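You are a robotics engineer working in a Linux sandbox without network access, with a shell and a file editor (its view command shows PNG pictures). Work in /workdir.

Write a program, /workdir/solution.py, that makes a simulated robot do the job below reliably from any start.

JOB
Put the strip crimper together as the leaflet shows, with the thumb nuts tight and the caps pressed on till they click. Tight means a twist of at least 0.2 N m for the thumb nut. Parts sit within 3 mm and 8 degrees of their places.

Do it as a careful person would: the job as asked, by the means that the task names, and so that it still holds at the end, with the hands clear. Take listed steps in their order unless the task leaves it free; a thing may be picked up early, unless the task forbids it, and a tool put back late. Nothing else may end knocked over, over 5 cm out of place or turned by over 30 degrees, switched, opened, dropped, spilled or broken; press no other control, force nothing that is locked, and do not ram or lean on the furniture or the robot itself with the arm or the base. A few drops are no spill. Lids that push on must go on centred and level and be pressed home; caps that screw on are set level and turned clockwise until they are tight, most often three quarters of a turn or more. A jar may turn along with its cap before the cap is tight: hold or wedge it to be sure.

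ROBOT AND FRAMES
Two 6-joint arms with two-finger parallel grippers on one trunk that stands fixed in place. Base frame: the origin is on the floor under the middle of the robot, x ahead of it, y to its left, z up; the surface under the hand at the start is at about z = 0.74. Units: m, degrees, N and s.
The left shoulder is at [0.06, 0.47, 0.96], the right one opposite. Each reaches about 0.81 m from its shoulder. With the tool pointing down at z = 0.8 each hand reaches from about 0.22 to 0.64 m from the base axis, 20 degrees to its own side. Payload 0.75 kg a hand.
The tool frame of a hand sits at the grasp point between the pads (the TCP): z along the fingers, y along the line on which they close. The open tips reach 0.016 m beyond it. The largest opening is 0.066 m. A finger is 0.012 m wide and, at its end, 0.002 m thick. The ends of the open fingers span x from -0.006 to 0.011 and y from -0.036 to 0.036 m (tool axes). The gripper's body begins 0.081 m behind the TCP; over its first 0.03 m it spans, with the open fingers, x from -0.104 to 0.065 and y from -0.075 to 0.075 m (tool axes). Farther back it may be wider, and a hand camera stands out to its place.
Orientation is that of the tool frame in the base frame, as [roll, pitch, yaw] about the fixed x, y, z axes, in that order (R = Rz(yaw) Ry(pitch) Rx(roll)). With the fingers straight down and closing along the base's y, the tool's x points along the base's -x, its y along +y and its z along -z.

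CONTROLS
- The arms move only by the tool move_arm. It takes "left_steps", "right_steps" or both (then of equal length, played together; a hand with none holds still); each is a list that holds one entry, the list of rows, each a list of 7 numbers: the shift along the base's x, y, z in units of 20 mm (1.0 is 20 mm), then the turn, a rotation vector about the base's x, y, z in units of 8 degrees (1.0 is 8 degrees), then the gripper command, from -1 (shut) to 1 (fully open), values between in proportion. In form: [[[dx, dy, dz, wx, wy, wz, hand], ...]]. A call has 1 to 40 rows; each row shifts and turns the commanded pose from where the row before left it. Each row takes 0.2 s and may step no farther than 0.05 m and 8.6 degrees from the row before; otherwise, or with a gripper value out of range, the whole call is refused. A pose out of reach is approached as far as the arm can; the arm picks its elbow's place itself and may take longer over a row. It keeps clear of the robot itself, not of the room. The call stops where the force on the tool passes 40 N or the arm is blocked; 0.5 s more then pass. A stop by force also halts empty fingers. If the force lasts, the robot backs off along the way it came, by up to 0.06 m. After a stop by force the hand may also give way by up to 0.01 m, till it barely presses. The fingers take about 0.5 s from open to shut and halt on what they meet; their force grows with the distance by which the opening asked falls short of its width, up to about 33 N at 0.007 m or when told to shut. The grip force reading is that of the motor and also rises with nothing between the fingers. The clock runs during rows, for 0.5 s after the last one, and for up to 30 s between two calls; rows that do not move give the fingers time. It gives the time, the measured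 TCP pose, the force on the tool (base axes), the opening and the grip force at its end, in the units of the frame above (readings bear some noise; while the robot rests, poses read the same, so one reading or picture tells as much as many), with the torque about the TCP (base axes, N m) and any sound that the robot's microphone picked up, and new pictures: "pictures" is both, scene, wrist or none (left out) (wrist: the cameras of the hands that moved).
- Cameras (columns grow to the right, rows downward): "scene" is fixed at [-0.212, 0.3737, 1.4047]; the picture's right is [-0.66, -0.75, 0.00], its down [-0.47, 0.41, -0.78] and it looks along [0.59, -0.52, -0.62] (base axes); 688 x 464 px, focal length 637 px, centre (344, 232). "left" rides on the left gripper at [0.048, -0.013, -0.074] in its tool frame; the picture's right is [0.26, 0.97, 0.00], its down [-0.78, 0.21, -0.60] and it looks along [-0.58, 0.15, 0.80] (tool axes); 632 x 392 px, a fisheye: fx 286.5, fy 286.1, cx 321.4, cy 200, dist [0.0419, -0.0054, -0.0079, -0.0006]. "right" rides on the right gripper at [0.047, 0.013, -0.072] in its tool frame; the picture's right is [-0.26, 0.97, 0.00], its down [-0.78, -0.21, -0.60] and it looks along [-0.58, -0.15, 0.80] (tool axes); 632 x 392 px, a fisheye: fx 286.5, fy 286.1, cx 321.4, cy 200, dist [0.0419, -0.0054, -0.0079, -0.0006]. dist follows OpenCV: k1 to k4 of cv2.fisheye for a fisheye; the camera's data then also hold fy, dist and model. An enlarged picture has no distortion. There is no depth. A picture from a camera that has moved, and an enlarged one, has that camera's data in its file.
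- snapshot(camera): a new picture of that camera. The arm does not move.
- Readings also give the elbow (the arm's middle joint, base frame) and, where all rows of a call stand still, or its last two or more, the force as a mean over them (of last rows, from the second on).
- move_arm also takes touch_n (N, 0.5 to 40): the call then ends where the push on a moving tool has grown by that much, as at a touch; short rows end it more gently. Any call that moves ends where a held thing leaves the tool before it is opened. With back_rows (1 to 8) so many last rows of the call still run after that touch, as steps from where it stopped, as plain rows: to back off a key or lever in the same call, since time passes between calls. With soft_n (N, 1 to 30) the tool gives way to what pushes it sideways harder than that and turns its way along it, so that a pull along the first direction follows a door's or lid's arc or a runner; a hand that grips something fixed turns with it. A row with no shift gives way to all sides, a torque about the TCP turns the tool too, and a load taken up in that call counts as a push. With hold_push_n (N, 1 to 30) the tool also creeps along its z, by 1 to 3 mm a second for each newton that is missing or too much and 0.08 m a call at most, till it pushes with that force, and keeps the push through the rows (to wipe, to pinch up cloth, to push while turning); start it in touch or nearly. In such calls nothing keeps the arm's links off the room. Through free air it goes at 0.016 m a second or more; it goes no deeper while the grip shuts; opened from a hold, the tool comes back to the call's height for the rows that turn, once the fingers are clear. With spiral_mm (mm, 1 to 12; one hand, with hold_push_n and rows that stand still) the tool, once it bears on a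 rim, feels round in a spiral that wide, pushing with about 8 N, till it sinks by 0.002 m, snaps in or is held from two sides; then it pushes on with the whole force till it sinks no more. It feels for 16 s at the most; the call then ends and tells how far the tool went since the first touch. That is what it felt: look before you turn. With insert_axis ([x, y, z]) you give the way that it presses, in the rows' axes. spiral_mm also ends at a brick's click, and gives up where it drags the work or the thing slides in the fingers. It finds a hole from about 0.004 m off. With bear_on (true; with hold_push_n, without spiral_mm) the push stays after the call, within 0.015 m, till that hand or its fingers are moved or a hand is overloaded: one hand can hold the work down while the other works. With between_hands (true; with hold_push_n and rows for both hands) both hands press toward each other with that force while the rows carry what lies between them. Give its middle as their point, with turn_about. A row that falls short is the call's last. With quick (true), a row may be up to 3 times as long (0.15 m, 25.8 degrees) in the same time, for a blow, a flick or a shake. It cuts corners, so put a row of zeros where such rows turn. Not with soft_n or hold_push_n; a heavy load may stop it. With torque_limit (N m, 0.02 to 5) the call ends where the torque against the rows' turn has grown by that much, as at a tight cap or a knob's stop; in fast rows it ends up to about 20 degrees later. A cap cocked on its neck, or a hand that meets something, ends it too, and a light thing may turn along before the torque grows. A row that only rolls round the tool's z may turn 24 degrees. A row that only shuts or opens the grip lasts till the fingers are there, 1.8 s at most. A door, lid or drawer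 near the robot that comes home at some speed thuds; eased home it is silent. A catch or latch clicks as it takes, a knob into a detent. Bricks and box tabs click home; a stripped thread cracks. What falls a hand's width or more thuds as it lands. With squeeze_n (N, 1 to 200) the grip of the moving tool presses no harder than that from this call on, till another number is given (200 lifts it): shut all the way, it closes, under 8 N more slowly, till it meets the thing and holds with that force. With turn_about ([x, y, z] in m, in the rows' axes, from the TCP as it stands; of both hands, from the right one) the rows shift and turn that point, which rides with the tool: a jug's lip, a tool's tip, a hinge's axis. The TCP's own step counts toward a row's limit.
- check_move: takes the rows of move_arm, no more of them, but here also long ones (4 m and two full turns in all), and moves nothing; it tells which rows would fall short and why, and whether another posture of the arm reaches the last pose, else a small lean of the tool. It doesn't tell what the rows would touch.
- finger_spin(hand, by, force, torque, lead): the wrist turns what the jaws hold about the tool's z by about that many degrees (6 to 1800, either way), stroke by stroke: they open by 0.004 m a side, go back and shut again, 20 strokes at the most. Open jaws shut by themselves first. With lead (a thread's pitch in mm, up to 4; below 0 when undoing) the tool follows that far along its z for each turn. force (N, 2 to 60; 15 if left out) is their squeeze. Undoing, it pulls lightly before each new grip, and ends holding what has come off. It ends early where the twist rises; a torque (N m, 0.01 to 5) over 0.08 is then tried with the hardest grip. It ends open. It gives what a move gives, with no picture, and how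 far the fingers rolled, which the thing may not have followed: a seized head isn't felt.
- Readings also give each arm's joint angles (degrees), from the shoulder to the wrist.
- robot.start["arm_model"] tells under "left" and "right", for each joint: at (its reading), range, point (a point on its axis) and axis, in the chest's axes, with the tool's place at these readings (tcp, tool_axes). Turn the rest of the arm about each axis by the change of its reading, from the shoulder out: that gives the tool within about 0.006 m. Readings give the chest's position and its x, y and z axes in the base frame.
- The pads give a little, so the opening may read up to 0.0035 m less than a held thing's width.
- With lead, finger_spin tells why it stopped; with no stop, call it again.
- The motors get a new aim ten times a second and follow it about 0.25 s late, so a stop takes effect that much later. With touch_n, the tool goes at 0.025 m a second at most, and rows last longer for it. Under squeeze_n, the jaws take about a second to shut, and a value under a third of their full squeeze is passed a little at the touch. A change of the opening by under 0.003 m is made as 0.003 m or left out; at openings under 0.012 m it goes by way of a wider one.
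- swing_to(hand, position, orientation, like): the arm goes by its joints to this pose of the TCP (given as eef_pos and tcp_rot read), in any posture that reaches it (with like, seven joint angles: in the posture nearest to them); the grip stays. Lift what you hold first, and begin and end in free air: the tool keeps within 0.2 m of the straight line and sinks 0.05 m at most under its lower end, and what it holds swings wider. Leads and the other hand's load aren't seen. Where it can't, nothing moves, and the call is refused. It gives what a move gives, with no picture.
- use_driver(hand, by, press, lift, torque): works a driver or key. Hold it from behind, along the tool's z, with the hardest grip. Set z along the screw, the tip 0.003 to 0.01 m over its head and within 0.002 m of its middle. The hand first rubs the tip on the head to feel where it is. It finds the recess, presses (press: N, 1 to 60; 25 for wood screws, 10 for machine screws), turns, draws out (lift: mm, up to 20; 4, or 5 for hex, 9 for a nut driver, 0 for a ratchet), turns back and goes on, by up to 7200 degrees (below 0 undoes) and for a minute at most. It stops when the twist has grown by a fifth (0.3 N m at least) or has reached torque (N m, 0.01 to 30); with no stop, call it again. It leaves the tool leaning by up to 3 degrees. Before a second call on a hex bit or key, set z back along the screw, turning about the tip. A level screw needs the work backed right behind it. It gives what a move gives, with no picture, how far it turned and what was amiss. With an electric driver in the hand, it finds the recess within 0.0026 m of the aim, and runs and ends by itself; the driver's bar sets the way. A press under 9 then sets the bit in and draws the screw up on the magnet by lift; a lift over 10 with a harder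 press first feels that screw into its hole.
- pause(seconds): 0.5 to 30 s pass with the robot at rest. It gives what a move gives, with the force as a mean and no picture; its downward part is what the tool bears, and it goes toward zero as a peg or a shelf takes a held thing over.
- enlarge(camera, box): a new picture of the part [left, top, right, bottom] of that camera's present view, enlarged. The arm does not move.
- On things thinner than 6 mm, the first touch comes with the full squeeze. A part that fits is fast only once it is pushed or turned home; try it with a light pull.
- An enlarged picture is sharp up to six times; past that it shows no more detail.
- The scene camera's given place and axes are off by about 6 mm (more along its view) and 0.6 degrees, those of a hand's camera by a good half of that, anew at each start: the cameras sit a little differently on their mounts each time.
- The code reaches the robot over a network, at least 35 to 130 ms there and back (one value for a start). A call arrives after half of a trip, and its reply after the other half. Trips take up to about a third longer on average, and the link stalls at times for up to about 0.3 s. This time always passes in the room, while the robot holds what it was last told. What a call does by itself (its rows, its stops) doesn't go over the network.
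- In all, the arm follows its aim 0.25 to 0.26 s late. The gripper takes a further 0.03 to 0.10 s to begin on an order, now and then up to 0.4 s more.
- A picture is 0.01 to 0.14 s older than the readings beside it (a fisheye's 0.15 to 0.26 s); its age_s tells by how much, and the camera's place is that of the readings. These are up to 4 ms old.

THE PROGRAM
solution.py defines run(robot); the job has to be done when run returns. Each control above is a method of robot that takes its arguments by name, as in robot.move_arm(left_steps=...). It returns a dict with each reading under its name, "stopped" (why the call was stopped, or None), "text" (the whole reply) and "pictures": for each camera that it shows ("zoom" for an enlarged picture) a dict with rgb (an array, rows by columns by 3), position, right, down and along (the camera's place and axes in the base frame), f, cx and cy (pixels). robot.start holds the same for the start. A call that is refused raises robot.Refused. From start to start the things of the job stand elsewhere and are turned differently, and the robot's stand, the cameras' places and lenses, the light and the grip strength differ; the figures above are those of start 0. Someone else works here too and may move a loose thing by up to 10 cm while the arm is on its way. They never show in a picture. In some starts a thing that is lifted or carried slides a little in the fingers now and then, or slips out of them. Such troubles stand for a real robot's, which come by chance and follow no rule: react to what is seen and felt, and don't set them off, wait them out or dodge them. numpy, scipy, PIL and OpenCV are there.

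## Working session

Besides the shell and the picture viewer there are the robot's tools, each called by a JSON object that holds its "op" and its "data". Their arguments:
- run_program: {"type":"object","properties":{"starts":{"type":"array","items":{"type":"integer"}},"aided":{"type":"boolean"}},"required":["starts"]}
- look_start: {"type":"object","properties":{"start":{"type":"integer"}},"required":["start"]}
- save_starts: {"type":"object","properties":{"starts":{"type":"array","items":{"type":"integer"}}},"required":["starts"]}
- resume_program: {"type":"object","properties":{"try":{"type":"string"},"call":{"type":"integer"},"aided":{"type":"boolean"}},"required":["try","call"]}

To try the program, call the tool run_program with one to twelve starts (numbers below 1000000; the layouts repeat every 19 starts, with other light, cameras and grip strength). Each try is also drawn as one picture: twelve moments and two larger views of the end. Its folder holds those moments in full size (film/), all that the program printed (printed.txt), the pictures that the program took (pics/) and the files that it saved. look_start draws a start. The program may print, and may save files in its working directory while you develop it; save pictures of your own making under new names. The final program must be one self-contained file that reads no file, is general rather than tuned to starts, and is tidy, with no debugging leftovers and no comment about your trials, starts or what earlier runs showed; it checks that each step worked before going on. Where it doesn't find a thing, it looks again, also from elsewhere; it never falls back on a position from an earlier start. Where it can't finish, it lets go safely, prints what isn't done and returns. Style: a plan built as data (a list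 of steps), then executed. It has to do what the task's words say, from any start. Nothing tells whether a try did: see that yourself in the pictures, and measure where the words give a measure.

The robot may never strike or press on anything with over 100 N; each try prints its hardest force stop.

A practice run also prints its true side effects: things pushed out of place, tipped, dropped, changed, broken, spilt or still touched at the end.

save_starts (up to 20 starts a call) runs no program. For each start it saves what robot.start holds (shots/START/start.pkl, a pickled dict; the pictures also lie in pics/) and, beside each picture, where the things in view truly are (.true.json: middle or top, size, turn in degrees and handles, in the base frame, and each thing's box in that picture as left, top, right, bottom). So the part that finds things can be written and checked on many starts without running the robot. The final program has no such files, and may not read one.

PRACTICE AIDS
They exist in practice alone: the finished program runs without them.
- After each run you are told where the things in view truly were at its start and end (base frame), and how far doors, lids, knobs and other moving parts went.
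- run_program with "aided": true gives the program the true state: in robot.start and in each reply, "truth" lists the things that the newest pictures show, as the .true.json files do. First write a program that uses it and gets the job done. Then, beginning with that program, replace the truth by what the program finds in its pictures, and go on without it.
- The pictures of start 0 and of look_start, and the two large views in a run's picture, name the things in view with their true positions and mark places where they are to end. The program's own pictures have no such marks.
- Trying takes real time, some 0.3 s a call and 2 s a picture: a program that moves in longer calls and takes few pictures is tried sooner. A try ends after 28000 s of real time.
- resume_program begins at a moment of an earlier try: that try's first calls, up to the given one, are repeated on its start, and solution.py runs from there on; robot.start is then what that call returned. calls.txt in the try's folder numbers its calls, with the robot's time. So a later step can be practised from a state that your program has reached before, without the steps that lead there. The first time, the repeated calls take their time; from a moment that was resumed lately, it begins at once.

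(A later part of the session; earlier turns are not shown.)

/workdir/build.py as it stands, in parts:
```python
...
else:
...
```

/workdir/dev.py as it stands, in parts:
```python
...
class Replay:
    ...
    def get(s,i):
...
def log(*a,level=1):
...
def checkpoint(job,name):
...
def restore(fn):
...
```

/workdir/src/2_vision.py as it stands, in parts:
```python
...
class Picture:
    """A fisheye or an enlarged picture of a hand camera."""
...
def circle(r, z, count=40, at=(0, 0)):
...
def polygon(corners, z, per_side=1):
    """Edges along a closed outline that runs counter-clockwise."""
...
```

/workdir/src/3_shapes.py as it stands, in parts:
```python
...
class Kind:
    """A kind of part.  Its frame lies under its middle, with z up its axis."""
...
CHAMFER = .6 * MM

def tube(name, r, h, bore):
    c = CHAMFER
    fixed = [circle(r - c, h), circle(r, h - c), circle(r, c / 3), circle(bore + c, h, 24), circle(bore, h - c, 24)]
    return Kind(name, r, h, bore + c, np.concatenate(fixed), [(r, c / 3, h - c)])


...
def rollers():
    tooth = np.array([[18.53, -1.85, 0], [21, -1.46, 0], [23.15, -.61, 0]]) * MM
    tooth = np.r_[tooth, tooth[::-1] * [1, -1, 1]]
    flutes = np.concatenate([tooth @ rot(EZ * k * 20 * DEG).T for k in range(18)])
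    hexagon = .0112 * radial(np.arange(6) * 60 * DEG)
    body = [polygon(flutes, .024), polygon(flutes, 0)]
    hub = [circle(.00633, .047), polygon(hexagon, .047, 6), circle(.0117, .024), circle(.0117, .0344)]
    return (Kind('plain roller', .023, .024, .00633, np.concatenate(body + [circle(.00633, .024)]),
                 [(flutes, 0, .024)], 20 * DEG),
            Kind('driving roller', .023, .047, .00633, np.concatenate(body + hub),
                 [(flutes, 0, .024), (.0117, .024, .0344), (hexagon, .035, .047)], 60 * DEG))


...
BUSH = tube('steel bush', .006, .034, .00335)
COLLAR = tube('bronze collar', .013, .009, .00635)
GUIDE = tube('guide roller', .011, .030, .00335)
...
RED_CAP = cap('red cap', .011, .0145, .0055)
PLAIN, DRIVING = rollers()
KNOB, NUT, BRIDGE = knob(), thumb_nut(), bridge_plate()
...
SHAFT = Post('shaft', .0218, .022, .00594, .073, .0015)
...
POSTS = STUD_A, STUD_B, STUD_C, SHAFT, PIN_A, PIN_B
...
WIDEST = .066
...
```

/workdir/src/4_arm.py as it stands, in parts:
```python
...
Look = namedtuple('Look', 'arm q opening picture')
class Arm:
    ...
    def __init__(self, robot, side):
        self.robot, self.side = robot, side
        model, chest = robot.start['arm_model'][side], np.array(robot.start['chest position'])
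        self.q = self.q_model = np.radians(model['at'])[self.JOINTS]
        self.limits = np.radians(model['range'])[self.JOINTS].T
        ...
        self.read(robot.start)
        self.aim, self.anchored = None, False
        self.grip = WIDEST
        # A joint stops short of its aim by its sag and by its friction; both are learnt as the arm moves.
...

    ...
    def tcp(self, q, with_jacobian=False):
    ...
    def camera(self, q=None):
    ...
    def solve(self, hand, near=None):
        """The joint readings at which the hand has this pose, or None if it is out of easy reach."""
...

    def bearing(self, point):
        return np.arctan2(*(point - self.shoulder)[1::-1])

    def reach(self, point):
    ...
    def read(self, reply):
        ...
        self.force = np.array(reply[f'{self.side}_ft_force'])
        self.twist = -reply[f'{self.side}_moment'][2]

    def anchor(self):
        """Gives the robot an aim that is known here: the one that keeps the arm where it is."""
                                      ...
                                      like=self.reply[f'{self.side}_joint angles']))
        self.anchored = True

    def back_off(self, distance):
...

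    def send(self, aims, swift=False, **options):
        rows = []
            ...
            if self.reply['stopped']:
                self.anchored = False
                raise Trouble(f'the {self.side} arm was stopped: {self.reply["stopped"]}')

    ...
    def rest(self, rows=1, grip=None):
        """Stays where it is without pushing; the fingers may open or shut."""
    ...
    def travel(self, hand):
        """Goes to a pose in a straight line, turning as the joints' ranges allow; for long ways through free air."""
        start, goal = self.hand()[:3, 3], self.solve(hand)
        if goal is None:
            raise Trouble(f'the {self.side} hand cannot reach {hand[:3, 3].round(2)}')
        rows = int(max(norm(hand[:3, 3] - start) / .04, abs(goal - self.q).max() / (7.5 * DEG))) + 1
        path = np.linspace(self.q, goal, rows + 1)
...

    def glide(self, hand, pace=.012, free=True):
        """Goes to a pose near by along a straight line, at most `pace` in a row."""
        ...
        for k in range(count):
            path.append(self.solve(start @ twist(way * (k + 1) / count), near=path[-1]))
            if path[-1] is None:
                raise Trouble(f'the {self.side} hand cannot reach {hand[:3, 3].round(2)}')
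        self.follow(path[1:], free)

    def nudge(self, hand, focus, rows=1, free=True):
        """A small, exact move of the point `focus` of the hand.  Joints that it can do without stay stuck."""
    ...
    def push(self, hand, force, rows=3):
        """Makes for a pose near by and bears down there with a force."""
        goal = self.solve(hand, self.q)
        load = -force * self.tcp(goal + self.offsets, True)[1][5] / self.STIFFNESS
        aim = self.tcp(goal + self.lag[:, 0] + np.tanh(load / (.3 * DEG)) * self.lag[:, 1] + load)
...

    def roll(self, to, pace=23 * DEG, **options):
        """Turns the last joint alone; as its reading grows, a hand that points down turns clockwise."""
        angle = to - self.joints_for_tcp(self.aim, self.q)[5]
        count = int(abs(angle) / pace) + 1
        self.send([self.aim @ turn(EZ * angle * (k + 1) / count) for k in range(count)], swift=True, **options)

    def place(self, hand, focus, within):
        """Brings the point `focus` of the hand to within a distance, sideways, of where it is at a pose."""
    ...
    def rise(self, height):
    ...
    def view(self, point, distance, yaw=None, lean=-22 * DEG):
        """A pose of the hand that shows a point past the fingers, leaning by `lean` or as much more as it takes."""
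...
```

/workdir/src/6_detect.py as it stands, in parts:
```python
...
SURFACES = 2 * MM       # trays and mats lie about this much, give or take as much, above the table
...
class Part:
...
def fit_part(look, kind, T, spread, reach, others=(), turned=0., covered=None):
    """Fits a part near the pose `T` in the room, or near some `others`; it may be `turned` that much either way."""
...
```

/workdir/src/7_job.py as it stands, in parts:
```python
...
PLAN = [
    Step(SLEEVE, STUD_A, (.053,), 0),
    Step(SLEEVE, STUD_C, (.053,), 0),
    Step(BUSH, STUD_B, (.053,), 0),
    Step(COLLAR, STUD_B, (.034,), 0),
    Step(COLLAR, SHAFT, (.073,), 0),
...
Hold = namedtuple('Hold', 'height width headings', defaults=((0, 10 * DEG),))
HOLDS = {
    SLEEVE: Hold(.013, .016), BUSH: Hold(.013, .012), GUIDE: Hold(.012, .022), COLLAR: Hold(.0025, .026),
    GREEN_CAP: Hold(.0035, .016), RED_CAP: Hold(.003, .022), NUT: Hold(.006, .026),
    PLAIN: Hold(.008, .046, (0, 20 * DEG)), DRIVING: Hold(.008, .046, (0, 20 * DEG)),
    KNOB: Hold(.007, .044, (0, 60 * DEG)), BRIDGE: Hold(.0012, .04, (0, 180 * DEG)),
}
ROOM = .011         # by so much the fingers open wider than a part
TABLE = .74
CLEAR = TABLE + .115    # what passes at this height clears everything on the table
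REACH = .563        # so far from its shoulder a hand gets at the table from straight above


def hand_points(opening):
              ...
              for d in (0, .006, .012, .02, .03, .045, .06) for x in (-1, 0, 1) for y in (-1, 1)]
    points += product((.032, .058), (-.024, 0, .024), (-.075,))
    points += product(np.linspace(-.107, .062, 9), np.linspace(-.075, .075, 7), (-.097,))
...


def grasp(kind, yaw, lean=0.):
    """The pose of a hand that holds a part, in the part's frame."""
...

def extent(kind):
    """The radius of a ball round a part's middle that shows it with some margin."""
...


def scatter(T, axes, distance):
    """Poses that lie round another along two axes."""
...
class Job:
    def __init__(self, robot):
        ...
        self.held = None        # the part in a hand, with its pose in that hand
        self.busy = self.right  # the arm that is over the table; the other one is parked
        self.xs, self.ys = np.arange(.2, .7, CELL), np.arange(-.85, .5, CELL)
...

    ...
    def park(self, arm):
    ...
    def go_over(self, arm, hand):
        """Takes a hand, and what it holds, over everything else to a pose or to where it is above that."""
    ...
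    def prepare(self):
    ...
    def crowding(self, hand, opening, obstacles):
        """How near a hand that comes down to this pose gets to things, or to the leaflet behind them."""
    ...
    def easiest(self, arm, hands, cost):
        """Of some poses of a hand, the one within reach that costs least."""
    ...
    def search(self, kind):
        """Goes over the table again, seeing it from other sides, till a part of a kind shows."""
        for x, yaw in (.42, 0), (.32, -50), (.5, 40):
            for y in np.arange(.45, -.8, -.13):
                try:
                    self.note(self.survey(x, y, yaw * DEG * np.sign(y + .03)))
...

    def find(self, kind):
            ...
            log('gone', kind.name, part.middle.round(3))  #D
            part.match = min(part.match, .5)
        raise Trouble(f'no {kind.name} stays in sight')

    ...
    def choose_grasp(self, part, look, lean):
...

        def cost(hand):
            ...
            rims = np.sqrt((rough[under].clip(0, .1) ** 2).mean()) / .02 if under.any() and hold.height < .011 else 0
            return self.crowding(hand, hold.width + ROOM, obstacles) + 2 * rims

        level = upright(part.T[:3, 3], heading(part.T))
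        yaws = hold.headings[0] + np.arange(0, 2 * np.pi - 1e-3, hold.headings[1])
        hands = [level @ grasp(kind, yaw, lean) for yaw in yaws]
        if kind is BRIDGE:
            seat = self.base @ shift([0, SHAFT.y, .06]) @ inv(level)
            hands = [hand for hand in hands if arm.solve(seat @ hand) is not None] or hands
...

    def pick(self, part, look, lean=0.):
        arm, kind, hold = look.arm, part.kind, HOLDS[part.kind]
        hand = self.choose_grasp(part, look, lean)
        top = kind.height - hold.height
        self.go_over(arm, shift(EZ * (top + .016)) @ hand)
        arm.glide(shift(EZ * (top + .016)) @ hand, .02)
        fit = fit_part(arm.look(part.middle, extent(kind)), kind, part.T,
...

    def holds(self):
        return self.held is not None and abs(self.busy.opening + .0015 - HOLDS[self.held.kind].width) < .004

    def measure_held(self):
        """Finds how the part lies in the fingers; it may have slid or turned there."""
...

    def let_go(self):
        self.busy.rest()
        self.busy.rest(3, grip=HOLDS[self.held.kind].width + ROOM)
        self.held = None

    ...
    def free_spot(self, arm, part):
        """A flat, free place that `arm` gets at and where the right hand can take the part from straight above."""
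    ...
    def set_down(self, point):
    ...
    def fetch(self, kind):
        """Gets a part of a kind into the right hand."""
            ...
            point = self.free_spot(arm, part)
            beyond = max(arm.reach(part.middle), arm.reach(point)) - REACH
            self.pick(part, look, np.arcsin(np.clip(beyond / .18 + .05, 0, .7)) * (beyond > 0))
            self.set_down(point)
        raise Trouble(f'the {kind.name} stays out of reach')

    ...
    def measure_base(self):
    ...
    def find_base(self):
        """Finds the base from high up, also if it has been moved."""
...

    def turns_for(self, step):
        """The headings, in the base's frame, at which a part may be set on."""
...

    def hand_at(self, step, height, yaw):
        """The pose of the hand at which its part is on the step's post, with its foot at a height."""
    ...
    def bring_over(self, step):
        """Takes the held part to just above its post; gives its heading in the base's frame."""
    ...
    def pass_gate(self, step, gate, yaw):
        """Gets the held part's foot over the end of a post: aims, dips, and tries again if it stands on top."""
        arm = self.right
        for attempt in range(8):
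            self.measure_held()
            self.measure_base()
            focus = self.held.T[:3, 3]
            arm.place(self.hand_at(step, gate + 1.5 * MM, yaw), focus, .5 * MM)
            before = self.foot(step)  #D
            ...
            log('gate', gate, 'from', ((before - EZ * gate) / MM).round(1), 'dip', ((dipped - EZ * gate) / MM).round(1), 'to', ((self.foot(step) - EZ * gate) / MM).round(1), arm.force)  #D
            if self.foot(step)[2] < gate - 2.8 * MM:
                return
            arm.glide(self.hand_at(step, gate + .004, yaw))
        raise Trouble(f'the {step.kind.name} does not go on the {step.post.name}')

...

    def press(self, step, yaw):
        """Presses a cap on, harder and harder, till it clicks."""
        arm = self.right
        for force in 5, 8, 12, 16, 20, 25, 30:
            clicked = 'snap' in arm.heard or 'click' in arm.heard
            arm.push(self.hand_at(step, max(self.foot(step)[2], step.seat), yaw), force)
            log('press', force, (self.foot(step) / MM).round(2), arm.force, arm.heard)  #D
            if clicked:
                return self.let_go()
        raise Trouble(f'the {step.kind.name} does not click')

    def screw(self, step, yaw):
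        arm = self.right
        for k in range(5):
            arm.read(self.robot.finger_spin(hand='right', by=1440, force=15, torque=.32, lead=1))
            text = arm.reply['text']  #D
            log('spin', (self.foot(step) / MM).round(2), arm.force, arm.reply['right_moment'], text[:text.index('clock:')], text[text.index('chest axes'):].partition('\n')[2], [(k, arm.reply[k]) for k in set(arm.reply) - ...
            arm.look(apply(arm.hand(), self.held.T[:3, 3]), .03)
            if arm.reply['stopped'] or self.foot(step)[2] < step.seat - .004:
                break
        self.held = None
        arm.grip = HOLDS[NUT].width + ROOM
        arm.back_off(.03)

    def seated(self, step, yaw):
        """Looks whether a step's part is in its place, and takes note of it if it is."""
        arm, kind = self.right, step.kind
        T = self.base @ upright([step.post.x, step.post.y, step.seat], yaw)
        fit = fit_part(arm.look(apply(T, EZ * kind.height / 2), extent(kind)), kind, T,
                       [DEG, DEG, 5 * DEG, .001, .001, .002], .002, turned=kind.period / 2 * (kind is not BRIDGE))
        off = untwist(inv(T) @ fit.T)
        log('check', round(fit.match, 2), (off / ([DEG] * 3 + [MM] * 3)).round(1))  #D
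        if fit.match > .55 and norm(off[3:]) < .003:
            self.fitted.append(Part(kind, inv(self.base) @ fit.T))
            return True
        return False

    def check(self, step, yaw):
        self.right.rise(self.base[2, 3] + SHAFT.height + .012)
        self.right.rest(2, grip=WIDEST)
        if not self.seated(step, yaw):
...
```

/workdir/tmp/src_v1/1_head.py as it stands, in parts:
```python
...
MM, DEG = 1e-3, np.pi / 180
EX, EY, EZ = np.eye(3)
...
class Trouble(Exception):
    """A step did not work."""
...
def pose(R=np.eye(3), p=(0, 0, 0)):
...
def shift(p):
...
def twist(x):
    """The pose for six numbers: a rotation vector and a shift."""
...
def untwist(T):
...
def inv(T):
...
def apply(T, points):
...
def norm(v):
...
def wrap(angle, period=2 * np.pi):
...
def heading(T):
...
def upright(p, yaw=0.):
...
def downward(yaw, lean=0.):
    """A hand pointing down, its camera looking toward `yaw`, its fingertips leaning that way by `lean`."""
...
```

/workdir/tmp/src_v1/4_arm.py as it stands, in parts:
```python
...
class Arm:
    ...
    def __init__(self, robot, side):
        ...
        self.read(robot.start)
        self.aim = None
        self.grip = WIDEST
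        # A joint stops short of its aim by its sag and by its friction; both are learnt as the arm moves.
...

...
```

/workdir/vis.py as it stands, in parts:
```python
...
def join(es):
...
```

View /workdir/tmp/m.png

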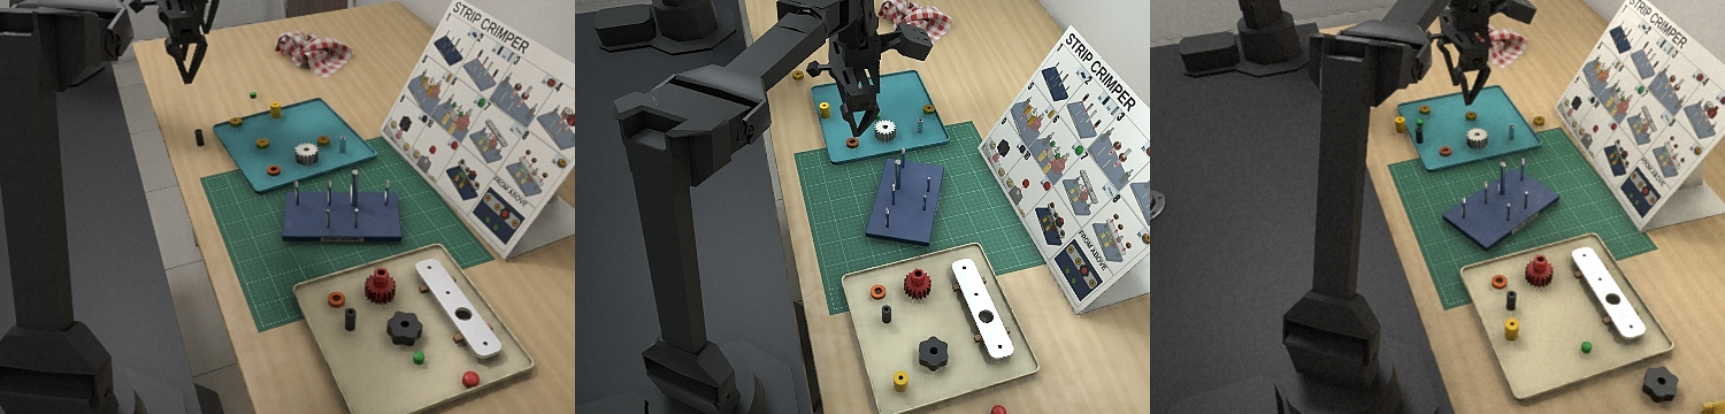

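```bash
cd /workdir; cp -r src tmp/src_018; python3 - <<'E'
def edit(p,*pairs):
    s=open(p).read()
    for a,b in pairs:
        if isinstance(a,tuple):
            i=s.index(a[0]);j=s.index(a[1],i) if a[1] else len(s);s=s[:i]+b+s[j:]
        else:
            assert s.count(a)==1,(p,a,s.count(a));s=s.replace(a,b)
    open(p,'w').write(s)
import inspect
open('ed.py','w').write('''def edit(p,*pairs):
    s=open(p).read()
    for a,b in pairs:
        if isinstance(a,tuple):
            i=s.index(a[0]);j=s.index(a[1],i) if a[1] else len(s);s=s[:i]+b+s[j:]
        else:
            assert s.count(a)==1,(p,a,s.count(a));s=s.replace(a,b)
    open(p,'w').write(s)
''')
edit('src/3_shapes.py',
("""def tube(name, r, h, bore):
    c = CHAMFER
    fixed = [circle(r - c, h), circle(r, h - c), circle(r, c / 3), circle(bore + c, h, 24), circle(bore, h - c, 24)]
""","""def tube(name, r, h, bore, chamfers_show=True):
    c = CHAMFER
    fixed = [circle(r - c, h), circle(r, c / 3), circle(bore + c, h, 24)]
    fixed += [circle(r, h - c), circle(bore, h - c, 24)] * chamfers_show
"""),
("tube('bronze collar', .013, .009, .00635)","tube('bronze collar', .013, .009, .00635, chamfers_show=False)"))
edit('src/4_arm.py',
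("        self.aim, self.anchored = None, False\n","        self.aim = None\n"),
("self.twist = -reply","self.twist = reply"),
(("        self.anchored = True\n","    def send("),"\n"),
("                self.anchored = False\n",""),
("    def roll(self, to, pace=23 * DEG, **options):","    def roll(self, to, **options):"),
("int(abs(angle) / pace) + 1","int(abs(angle) / (23 * DEG)) + 1"),
("    def roll(self,",'''    def haul(self, way):
        """Shifts the hand against a steady drag, bearing harder on each joint that stays behind."""
        start, load, count = self.hand(), np.zeros(6), int(norm(way) / .003) + 1
        for k in *range(1, count), count, count, count:
            goal = self.joints_near(shift(way * k / count) @ start, self.q)
            self.send([self.tcp(goal + self.lag[:, 0] + load)] * 2)
            load += .6 * (goal - self.q)
            log('haul', ((self.hand() - start)[:3, 3] / MM).round(1), (load / DEG).round(1), self.force, level=2)  #D

    def roll(self,'''),
("    def bearing(self, point):",'''    def joints_near(self, hand, near):
        q = self.solve(hand, near)
        if q is None:
            raise Trouble(f'the {self.side} hand cannot reach {hand[:3, 3].round(2)}')
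        return q

    def bearing(self, point):'''),
("""            path.append(self.solve(start @ twist(way * (k + 1) / count), near=path[-1]))
            if path[-1] is None:
                raise Trouble(f'the {self.side} hand cannot reach {hand[:3, 3].round(2)}')
""","""            path.append(self.joints_near(start @ twist(way * (k + 1) / count), path[-1]))
"""),
("""        start, goal = self.hand()[:3, 3], self.solve(hand)
        if goal is None:
            raise Trouble(f'the {self.side} hand cannot reach {hand[:3, 3].round(2)}')
""","""        start, goal = self.hand()[:3, 3], self.joints_near(hand, None)
"""),
("        goal = self.solve(hand, self.q)\n        load = -force","        goal = self.joints_near(hand, self.q)\n        load = -force"),
)
edit('src/7_job.py',
("KNOB: Hold(.007, .044, (0, 60 * DEG))","KNOB: Hold(.007, .05, (30 * DEG, 60 * DEG))"),
("""REACH = .563        # so far from its shoulder a hand gets at the table from straight above
""","""REACH = .563        # so far from its shoulder a hand gets with ease at the table from straight above
THREAD = .046       # a nut slides down to this height by itself
STROKE = 158 * DEG  # the wrist rolls so far either way
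TIGHT, TIGHT_ENOUGH = .3, .23   # the twist aimed at, and the least that will do if the fingers slip before; N m
"""),
("""    points += product((.032, .058)""","""    points += [(x, y * (opening / 2 + out), -.05) for x in (-.024, -.008, .008, .024) for y in (-1, 1)
               for out in (.008, .022, .036, .05)]
    points += product((.032, .058)"""),
("def extent(kind):",'''def lean_for(reach):
    """How far a hand has to lean to get at a place so far from its shoulder."""
    return np.arcsin(min((reach - REACH) / .18 + .05, .7)) if reach > REACH else 0.


def extent(kind):'''),
("""        self.busy = self.right  # the arm""","""        self.fast = False       # whether the present step's part has clicked or is tight
        self.blocked = []       # poses at which something was in the way of the fingers
        self.missed = {}        # where a part of each kind was last missed
        self.busy = self.right  # the arm"""),
("""        for x, yaw in (.42, 0), (.32, -50), (.5, 40):
            for y in np.arange(.45, -.8, -.13):
""","""        for x, yaw in (.42, 0), (.32, -50), (.5, 40):
            for y in sorted(np.arange(.45, -.8, -.13), key=lambda y: abs(y - self.missed.get(kind, EX)[1])):
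"""),
("            part.match = min(part.match, .5)\n","            part.match, self.missed[kind] = min(part.match, .5), part.middle\n"),
("""            return self.crowding(hand, hold.width + ROOM, obstacles) + 2 * rims
""","""            tried = sum(norm((hand - other)[:3, 3]) < .015 and abs(hand[:3, 1] @ other[:3, 1]) > .92
                        for other in self.blocked)
            return self.crowding(hand, hold.width + ROOM, obstacles) + 2 * rims + 4 * tried
"""),
(("    def pick(self, part, look, lean=0.):","    def holds(self):"),'''    def take(self, arm, part, hand):
        """Brings a hand down round a part, with a last look at it from close above, and grips it."""
        kind, hold = part.kind, HOLDS[part.kind]
        top = max(kind.height - hold.height, 0)
        arm.grip = WIDEST
        self.go_over(arm, shift(EZ * (top + .016)) @ hand)
        arm.glide(shift(EZ * (top + .016)) @ hand, .02)
        fit = fit_part(arm.look(part.middle, extent(kind)), kind, part.T,
                       [.4 * DEG, .4 * DEG, 3 * DEG, .002, .002, .002], .003, scatter(part.T, (EX, EY), .003))
        log('close', round(fit.match, 2), ((fit.T - part.T)[:3, 3] / MM).round(1))  #D
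        if fit.match < .55:
            raise Trouble(f'the {kind.name} is not where it was')
        before, after = (upright(T[:3, 3], heading(T) * bool(kind.period)) for T in (part.T, fit.T))
        part.T, hand = fit.T, after @ inv(before) @ hand
        arm.grip = min(hold.width + ROOM, WIDEST)
        arm.place(shift(EZ * (top + .003)) @ hand, (0, 0, 0), 1.2 * MM)
        arm.glide(hand, .006, free=False)
        self.shut_on(part, hand)

    def shut_on(self, part, hand):
        """Puts the open fingers right round a part and shuts them."""
        arm = self.busy
        for attempt in range(6):
            error = apply(inv(hand), arm.hand()[:3, 3])
            log('down', (error / MM).round(1), level=2)  #D
            stuck = error[2] < -2.5 * MM
            if norm(error[:2]) < .9 * MM and abs(error[2]) < .7 * MM or attempt == (2 if stuck else 5):
                break
            arm.nudge(hand, (0, 0, 0), free=not stuck)
        if (abs(error) > [2.5 * MM, 3.5 * MM, 2.2 * MM]).any():
            self.blocked.append(hand)
            raise Trouble(f'something is in the way of the fingers at the {part.kind.name}')
        arm.rest(4, grip=0)
        log('shut', (error / MM).round(1), 'opening', arm.opening, arm.reply[arm.side + '_grasp_force'])  #D
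        self.held = Part(part.kind, inv(arm.hand()) @ part.T)
        self.held.T[1, 3] = 0
        if not self.holds():
            self.let_go()
            raise Trouble(f'the fingers missed the {part.kind.name}')

    def pick(self, part, look, lean=0.):
        self.take(look.arm, part, self.choose_grasp(part, look, lean))
        self.loose.remove(part)
        look.arm.glide(shift(EZ * .02) @ look.arm.hand(), .008)

'''),
("""    def let_go(self):
        self.busy.rest()
        self.busy.rest(3, grip=HOLDS[self.held.kind].width + ROOM)
""","""    def let_go(self, room=ROOM):
        self.busy.rest()
        self.busy.rest(3, grip=HOLDS[self.held.kind].width + room)
"""),
("""            beyond = max(arm.reach(part.middle), arm.reach(point)) - REACH
            self.pick(part, look, np.arcsin(np.clip(beyond / .18 + .05, 0, .7)) * (beyond > 0))
""","""            self.pick(part, look, lean_for(max(arm.reach(part.middle), arm.reach(point))))
"""),
("    def turns_for(self, step):",'''    def draw_near(self):
        """Draws the base toward the robot by its shaft, if the right hand cannot get at all its posts from above."""
        arm = self.right
        height = max([.03] + [part.T[2, 3] + part.kind.height + .004 for part in self.fitted
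                              if part.kind in (DRIVING, KNOB)])
        for _ in range(3):
            far = max(apply(self.base, [[post.x, post.y, 0] for post in POSTS]), key=arm.reach)
            log('far', round(arm.reach(far), 3))  #D
            if arm.reach(far) < REACH + .016:
                return
            shaft, obstacles = apply(self.base, [SHAFT.x, SHAFT.y, height]), self.obstacles()
            hands = [pose(downward(yaw, lean_for(arm.reach(shaft))), shaft) for yaw in np.arange(0, 360, 10) * DEG]
            hand = self.easiest(arm, hands, lambda hand: self.crowding(hand, 2 * SHAFT.radius + ROOM, obstacles))
            if hand is None:
                break
            arm.grip = WIDEST
            self.go_over(arm, hand)
            self.measure_base()
            hand[:3, 3] = apply(self.base, [SHAFT.x, SHAFT.y, height])
            arm.grip = 2 * SHAFT.radius + ROOM
            arm.place(shift(EZ * (SHAFT.height + .004 - height)) @ hand, (0, 0, 0), 1.2 * MM)
            arm.glide(hand, .006, free=False)
            arm.rest(4, grip=0)
            if abs(arm.opening - 2 * SHAFT.radius) < .004:
                arm.haul(-EX * (arm.reach(far) - REACH - .008) / np.cos(arm.bearing(far)))
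            self.base = shift((arm.hand() - hand)[:3, 3] * [1, 1, 0]) @ self.base
            arm.rest()
            arm.rest(3, grip=2 * SHAFT.radius + ROOM)
            arm.rise(CLEAR)
            arm.grip = WIDEST
            self.find_base()
        raise Trouble('the base stays out of reach')

    def turns_for(self, step):'''),
(("    def press(self, step, yaw):",None),'''    def press(self, step, yaw):
        """Presses a cap on, harder and harder, till it clicks."""
        arm = self.right
        for force in 5, 8, 11, 14, 18, 22, 26:
            arm.push(self.hand_at(step, max(self.foot(step)[2], step.seat), yaw), force)
            log('press', force, (self.foot(step) / MM).round(2), arm.force, arm.heard)  #D
            if self.is_fast(step):
                return self.let_go()
        raise Trouble(f'the {step.kind.name} does not click')

    def screw(self, step, yaw):
        """Sets a nut on its thread and runs it down stroke by stroke, then tightens it."""
        arm, stiff, twists = self.right, False, []
        if self.foot(step)[2] > THREAD - MM:
            arm.glide(self.hand_at(step, THREAD, yaw), .005, free=False)
            arm.push(self.hand_at(step, self.foot(step)[2], yaw), 3)
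            self.measure_held()
        for _ in range(16):
            if stiff:
                twists.append(self.tighten())
                self.fast = max(twists) > (TIGHT_ENOUGH if len(twists) > 2 else TIGHT - .03)
                stiff = twists[-1] > .12
            else:
                stiff = self.stroke()
            nut = arm.hand() @ self.held.T
            log('stroke', stiff, (self.foot(step) / MM).round(1), arm.force, np.round(twists, 2), arm.heard)  #D
            self.let_go(.008)
            if self.fast:
                return
            arm.roll(-STROKE)
            self.grip_nut(upright(nut[:3, 3], heading(nut)))
        raise Trouble(f'the {step.kind.name} does not get tight')

    def stroke(self):
        """Turns the nut clockwise as far as the wrist goes; tells whether it has begun to bear."""
        try:
            self.right.roll(STROKE, torque_limit=.15)
        except Trouble:
            if 'torque' not in self.right.reply['stopped']:
                raise
            self.right.anchor()
            return True
        return self.right.twist > .2

    def grip_nut(self, T):
        arm = self.right
        fit = fit_part(arm.look(apply(T, EZ * NUT.height / 2), extent(NUT)), NUT, T,
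                       [2 * DEG, 2 * DEG, 5 * DEG, .002, .002, .002], .002, scatter(T, (EX, EY), .002), NUT.period / 2)
        if fit.match < .6:
            raise Trouble(f'the {NUT.name} is not where it was')
        self.shut_on(Part(NUT, fit.T), shift(fit.T[:3, 3]) @ grasp(NUT, heading(arm.hand()) + np.pi))

    def tighten(self):
        """Turns the nut degree by degree till it is tight or the fingers have slipped; gives the twist that it took."""
        arm, start, twists = self.right, self.right.q[5], [0, 0]
        for k in range(15):
            arm.roll(start + (2 + 1.2 * k) * DEG)
            twists.append(arm.twist)
            if np.mean(twists[-3:]) > TIGHT:
                break
        log('twists', twists[2:])  #D
        return np.convolve(twists, [1 / 3] * 3).max()

    # ---- checking a step, and going on after trouble

    def is_fast(self, step):
        clicked = 'snap' in self.right.heard or 'click' in self.right.heard
        return {'slide_home': True, 'press': clicked, 'screw': self.fast}[step.finish]

    def on_post(self, step, yaw):
        """The step's part as it is seen on its post, at whatever height, or None."""
        kind = step.kind
        T = self.base @ upright([step.post.x, step.post.y, step.seat], yaw)
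        look = self.right.look(apply(T, EZ * kind.height / 2), extent(kind))
        for lift in np.arange(0, step.gates[0] - step.seat + .004, .004):
            if lift == .008:
                look = self.right.look(apply(T, EZ * (kind.height + step.gates[0] - step.seat) / 2), extent(kind) + .03)
            fit = fit_part(look, kind, shift(EZ * lift) @ T, [DEG, DEG, 5 * DEG, .001, .001, .002], .002,
                           turned=kind.period / 2 * (kind is not BRIDGE))
            log('check', round(fit.match, 2), (untwist(inv(T) @ fit.T) / ([DEG] * 3 + [MM] * 3)).round(1), level=1 + (lift > 0 and fit.match < .6))  #D
            if fit.match > .6 and norm((fit.T - T)[:2, 3]) < .004:
                return Part(kind, fit.T)
        return None

    def accept(self, step, part):
        """Takes note of a part if it is fast and in its place."""
        T = inv(self.base) @ part.T
        if self.is_fast(step) and T[2, 3] < step.seat + .0025 and T[2, 2] > np.cos(5 * DEG):
            self.fitted.append(Part(step.kind, T))
            return True
        return False

    def finish(self, step, yaw):
        getattr(self, step.finish)(step, yaw)
        self.right.rise(self.base[2, 3] + SHAFT.height + .012)
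        self.right.rest(2, grip=WIDEST)
        part = self.on_post(step, yaw)
        if not (part and self.accept(step, part)):
            raise Trouble(f'the {step.kind.name} is not in its place')

    def attempt(self, step):
        if self.held is None:
            self.draw_near()
            self.fetch(step.kind)
        yaw = self.bring_over(step)
        checkpoint(self, 'hover')  #D
        for gate in step.gates:
            self.pass_gate(step, gate, yaw)
        self.finish(step, yaw)

    def free_hand(self, step):
        """Gets the hand clear and empty after some trouble; what is on its post stays there."""
        arm = self.busy
        arm.anchor()
        if self.held and not self.holds():
            self.loose.append(Part(self.held.kind, upright([*arm.hand()[:2, 3], TABLE + SURFACES]), .55))
            self.held = None
        if self.held and arm is self.right:
            foot = self.foot(step)
            if norm(foot[:2]) < .005 and foot[2] < step.gates[0] - .003:
                self.let_go()
        arm.rise(CLEAR)
        arm.grip = 0 if self.held else WIDEST
        if arm is self.right:
            self.find_base()
        if self.held:
            self.set_down(self.free_spot(arm, Part(self.held.kind, arm.hand() @ self.held.T)))

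    def go_on(self, step):
        """Goes on with a step that went wrong, from wherever its part has got to."""
        arm, point = self.right, apply(self.base, [step.post.x, step.post.y, step.seat])
        if self.busy is arm:
            arm.grip = WIDEST
            self.go_over(arm, arm.view(point, .2, lean=-12 * DEG))
            self.measure_base()
            part = self.on_post(step, 0)
            if part and self.accept(step, part):
                return None
            if part:
                obstacles = self.obstacles()
                hand = self.easiest(arm, grasps(part), lambda hand: self.crowding(hand, HOLDS[part.kind].width + ROOM, obstacles))
                if hand is None:
                    raise Trouble(f'no way to take the {part.kind.name}')
                self.take(arm, part, hand)
                if step.finish != 'slide_home' and self.foot(step)[2] < step.gates[0] - .003:
                    return self.finish(step, heading(inv(self.base) @ part.T))
        return self.attempt(step)

    def carry_out(self, step):
        self.fast, self.right.heard, failed = False, '', None
        for _ in range(8):
            try:
                if failed is None:
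                    return self.attempt(step)
                self.free_hand(step)
                return self.go_on(step)
            except (Trouble, self.robot.Refused) as trouble:
                log('TROUBLE', trouble)  #D
                failed = trouble
        raise Trouble(failed)

    def leave(self, step):
        """Sets down what is still held and takes the hands clear."""
        try:
            if self.held:
                self.free_hand(step)
        except (Trouble, self.robot.Refused) as trouble:
            print(f'A part could not be set down: {trouble}.')
        try:
            self.busy.anchor()
            self.park(self.busy)
        except (Trouble, self.robot.Refused) as trouble:
            print(f'The hand could not be taken clear: {trouble}.')


def run(robot):
    job, steps = Job(robot), list(PLAN)
    try:
        job.prepare()
        while steps:
            checkpoint(job, len(PLAN) - len(steps))  #D
            job.carry_out(steps[0])
            steps.pop(0)
        print('The strip crimper is assembled.')
    except (Trouble, robot.Refused) as trouble:
        print(f'Stopped: {trouble}. Not done: {", ".join(step.kind.name for step in steps)}.')
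    job.leave(steps[0] if steps else None)
'''),
("def lean_for(reach):",'''def grasps(part, lean=0.):
    """The poses in the room at which a hand may hold a part."""
    first, step = HOLDS[part.kind].headings
    level = upright(part.T[:3, 3], heading(part.T))
    return [level @ grasp(part.kind, first + yaw, lean) for yaw in np.arange(0, 2 * np.pi - 1e-3, step)]


def lean_for(reach):'''),
("""        level = upright(part.T[:3, 3], heading(part.T))
        yaws = hold.headings[0] + np.arange(0, 2 * np.pi - 1e-3, hold.headings[1])
        hands = [level @ grasp(kind, yaw, lean) for yaw in yaws]
""","""        hands = grasps(part, lean)
"""),
("shift([0, SHAFT.y, .06]) @ inv(level)","shift([0, SHAFT.y, .06]) @ inv(part.T)"),
)
E
python3 build.py && python3 lint.py; cat lint.py | head -30
```

```text
"""undefined names and long lines"""
import dev,builtins,symtable,sys
s=dev.source();G={};exec(s,G)
def walk(t):
    for y in t.get_symbols():
        if y.is_global() and y.is_referenced() and y.get_name() not in G and not hasattr(builtins,y.get_name()): print('undefined',y.get_name(),'in',t.get_name())
    for c in t.get_children(): walk(c)
walk(symtable.symtable(s,'s','exec'))
import re
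for n in set(re.findall(r'(?:self|arm|job)\.(\w+)\(',s)):
    if f'def {n}(' not in s: print('no method',n)
if sys.argv[1:]:
    for l in s.splitlines():
        if len(l)>120 and not l.endswith('#D'): print('long',l)
    clean='\n'.join(l for l in s.splitlines() if not l.endswith('#D'))
    for n in set(re.findall(r'def (\w+)',s))|{k for k in G if k[0]!='_'}:
        if len(re.findall(r'\b'+n+r'\b',clean))<2: print('unused',n)
```

```bash
cd /workdir; python3 - <<'E'
from ed import edit
edit('src/7_job.py',
("""        top = max(kind.height - hold.height, 0)
        arm.grip = WIDEST
""","""        top = kind.height - hold.height
        arm.grip = min(hold.width + ROOM, WIDEST)
"""),
("""        arm.grip = min(hold.width + ROOM, WIDEST)
        arm.place(shift(EZ * (top + .003))""","""        arm.place(shift(EZ * (top + .003))"""),
(("        look = self.right.look(apply(T, EZ * kind.height / 2), extent(kind))\n        for lift","            if fit.match > .6 and norm((fit.T - T)"),
"""        for lifts in [0], np.arange(.002, step.gates[0] - step.seat + .004, .004):
            look = self.right.look(apply(T, EZ * (kind.height + lifts[-1]) / 2), extent(kind) + lifts[-1] / 2)
            first, *others = (shift(EZ * lift) @ T for lift in lifts)
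            fit = fit_part(look, kind, first, [DEG, DEG, 5 * DEG, .001, .001, .002], .002, others,
                           kind.period / 2 * (kind is not BRIDGE))
            log('check', round(fit.match, 2), (untwist(inv(T) @ fit.T) / ([DEG] * 3 + [MM] * 3)).round(1))  #D
"""))
edit('src/3_shapes.py',
("""    hub = [circle(.00633, .047), polygon(hexagon, .047, 6), circle(.0117, .024), circle(.0117, .0344)]
""","""    top = [circle(.00633, .047), polygon(hexagon, .047, 6)]
    hub = top + [circle(.0117, .024), circle(.0117, .0344)]
"""),
("""(hexagon, .035, .047)], 60 * DEG))""","""(hexagon, .035, .047)], 60 * DEG),
            Kind('hub', .0112, .047, .00633, np.concatenate(top), [], 60 * DEG))"""),
("PLAIN, DRIVING = rollers()","PLAIN, DRIVING, HUB = rollers()"))
E
cat > t.py <<'E'
import dev,numpy as np,pickle,glob,re
dev.load('018_start5');globals().update(dev.G)
ims=[]
for run in ['018_start5']+[f'017_start{s}' for s in (0,1,8,16)]:
    R,base,fits=dev.load(run)
    cks=sorted(int(re.search(r'ck_(\d+)',f)[1]) for f in glob.glob(f'runs/{run}/ck_*'))
    n=0
    for c in sorted({f['call'] for f in fits if f['by']=='fit_base'}):
        k=max(k for k in cks if k<=c+base);job=dev.restore(f'runs/{run}/ck_{k}.pkl')
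        if len(job.fitted)<12: continue
        arm=job.right;i=c
        while 'right_eef_pos' not in R.log[i][2]: i-=1
        arm.read(R.log[i][2]);look=Look(arm,arm.q,arm.opening,Picture(R.get(c)['pictures']['zoom']))
        d=next(p for p in job.fitted if p.kind is DRIVING);T=job.base@d.T
        dist=norm(arm.camera()[:3,3]-T[:3,3])
        fit=fit_part(look,HUB,T,[.3*DEG,.3*DEG,10*DEG,.002,.002,.002],.002,turned=30*DEG)
        print(run,c+base,round(dist,2),round(fit.match,2),fit.count,'was',round(wrap(heading(T),60*DEG)/DEG,1),'now',round(wrap(heading(fit.T),60*DEG)/DEG,1))
        n+=1
        if n>=(8 if base else 5): break
E
python3 t.py
```

```text
018_start5 576 0.19 0.71 76 was -10.0 now -8.1
018_start5 579 0.15 0.68 76 was -10.0 now -9.3
018_start5 699 0.35 0.54 76 was -10.0 now -11.4
018_start5 739 0.21 0.64 69 was -9.7 now -8.6
018_start5 742 0.16 0.0 0 was -9.7 now 20.3
018_start5 918 0.35 0.59 76 was -9.7 now -0.4
018_start5 960 0.19 0.71 76 was -9.2 now -8.9
018_start5 963 0.15 0.63 76 was -9.1 now -8.5
017_start0 636 0.22 0.25 76 was -20.0 now 29.0
017_start0 639 0.18 0.72 76 was -20.0 now -18.5
017_start0 656 0.35 0.66 76 was -20.0 now -20.5
017_start0 658 0.25 0.71 76 was -20.0 now -19.2
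017_start0 695 0.22 0.24 76 was -20.0 now -15.6
017_start1 728 0.19 0.72 76 was -25.2 now -25.1
017_start1 731 0.15 0.68 76 was -25.5 now -25.5
017_start1 750 0.35 0.72 76 was -25.5 now -25.4
017_start1 752 0.23 0.67 76 was -25.5 now -26.0
017_start1 794 0.19 0.64 76 was -25.5 now -25.5
017_start8 568 0.19 0.71 76 was 5.8 now 5.1
017_start8 571 0.14 0.64 76 was 5.8 now 5.6
017_start8 589 0.35 0.58 76 was 5.8 now -0.1
017_start8 591 0.23 0.67 76 was 5.8 now 3.6
017_start8 607 0.35 0.45 76 was 5.8 now -6.4
017_start16 552 0.35 0.54 76 was 23.5 now 18.0
017_start16 554 0.23 0.64 76 was 23.5 now 22.4
017_start16 592 0.19 0.7 76 was 23.5 now 23.7
017_start16 595 0.14 0.61 76 was 23.5 now 23.7
017_start16 630 0.2 0.0 0 was 23.5 now -6.5
```

```bash
cd /workdir; python3 - <<'E'
from ed import edit
edit('src/3_shapes.py',
("""    top = [circle(.00633, .047), polygon(hexagon, .047, 6)]
    hub = top + [circle(.0117, .024), circle(.0117, .0344)]
""","""    hub = [circle(.00633, .047), polygon(hexagon, .047, 6), circle(.0117, .024), circle(.0117, .0344)]
"""),
("""(hexagon, .035, .047)], 60 * DEG),
            Kind('hub', .0112, .047, .00633, np.concatenate(top), [], 60 * DEG))""","""(hexagon, .035, .047)], 60 * DEG))"""),
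("PLAIN, DRIVING, HUB = rollers()","PLAIN, DRIVING = rollers()"))
edit('src/7_job.py',
('''        """Gets the held part's foot over the end of a post: aims, dips, and tries again if it stands on top."""
        arm = self.right
        for attempt in range(8):
''','''        """Gets the held part's foot over the end of a post: aims, dips, and tries again if it stands on top.

        Later tries turn it a little, in case teeth or flats are in the way.  Gives the heading that worked.
        """
        arm = self.right
        for yaw in yaw + np.radians([0, 0, 0, 4, -4, 9, -9, 18, -18, 30]) * (step.kind is not BRIDGE):
'''),
("""gate - 2.8 * MM:
                return
""","""gate - 2.8 * MM:
                return yaw
"""),
("            self.pass_gate(step, gate, yaw)\n","            yaw = self.pass_gate(step, gate, yaw)\n"),
("self.fast = max(twists) > (TIGHT_ENOUGH if len(twists) > 2 else TIGHT - .03)",
 "self.fast = max(twists) > (TIGHT_ENOUGH if len(twists) > 2 else TIGHT - .03)"))
E
python3 build.py && python3 lint.py
```

```text
(no output)
```

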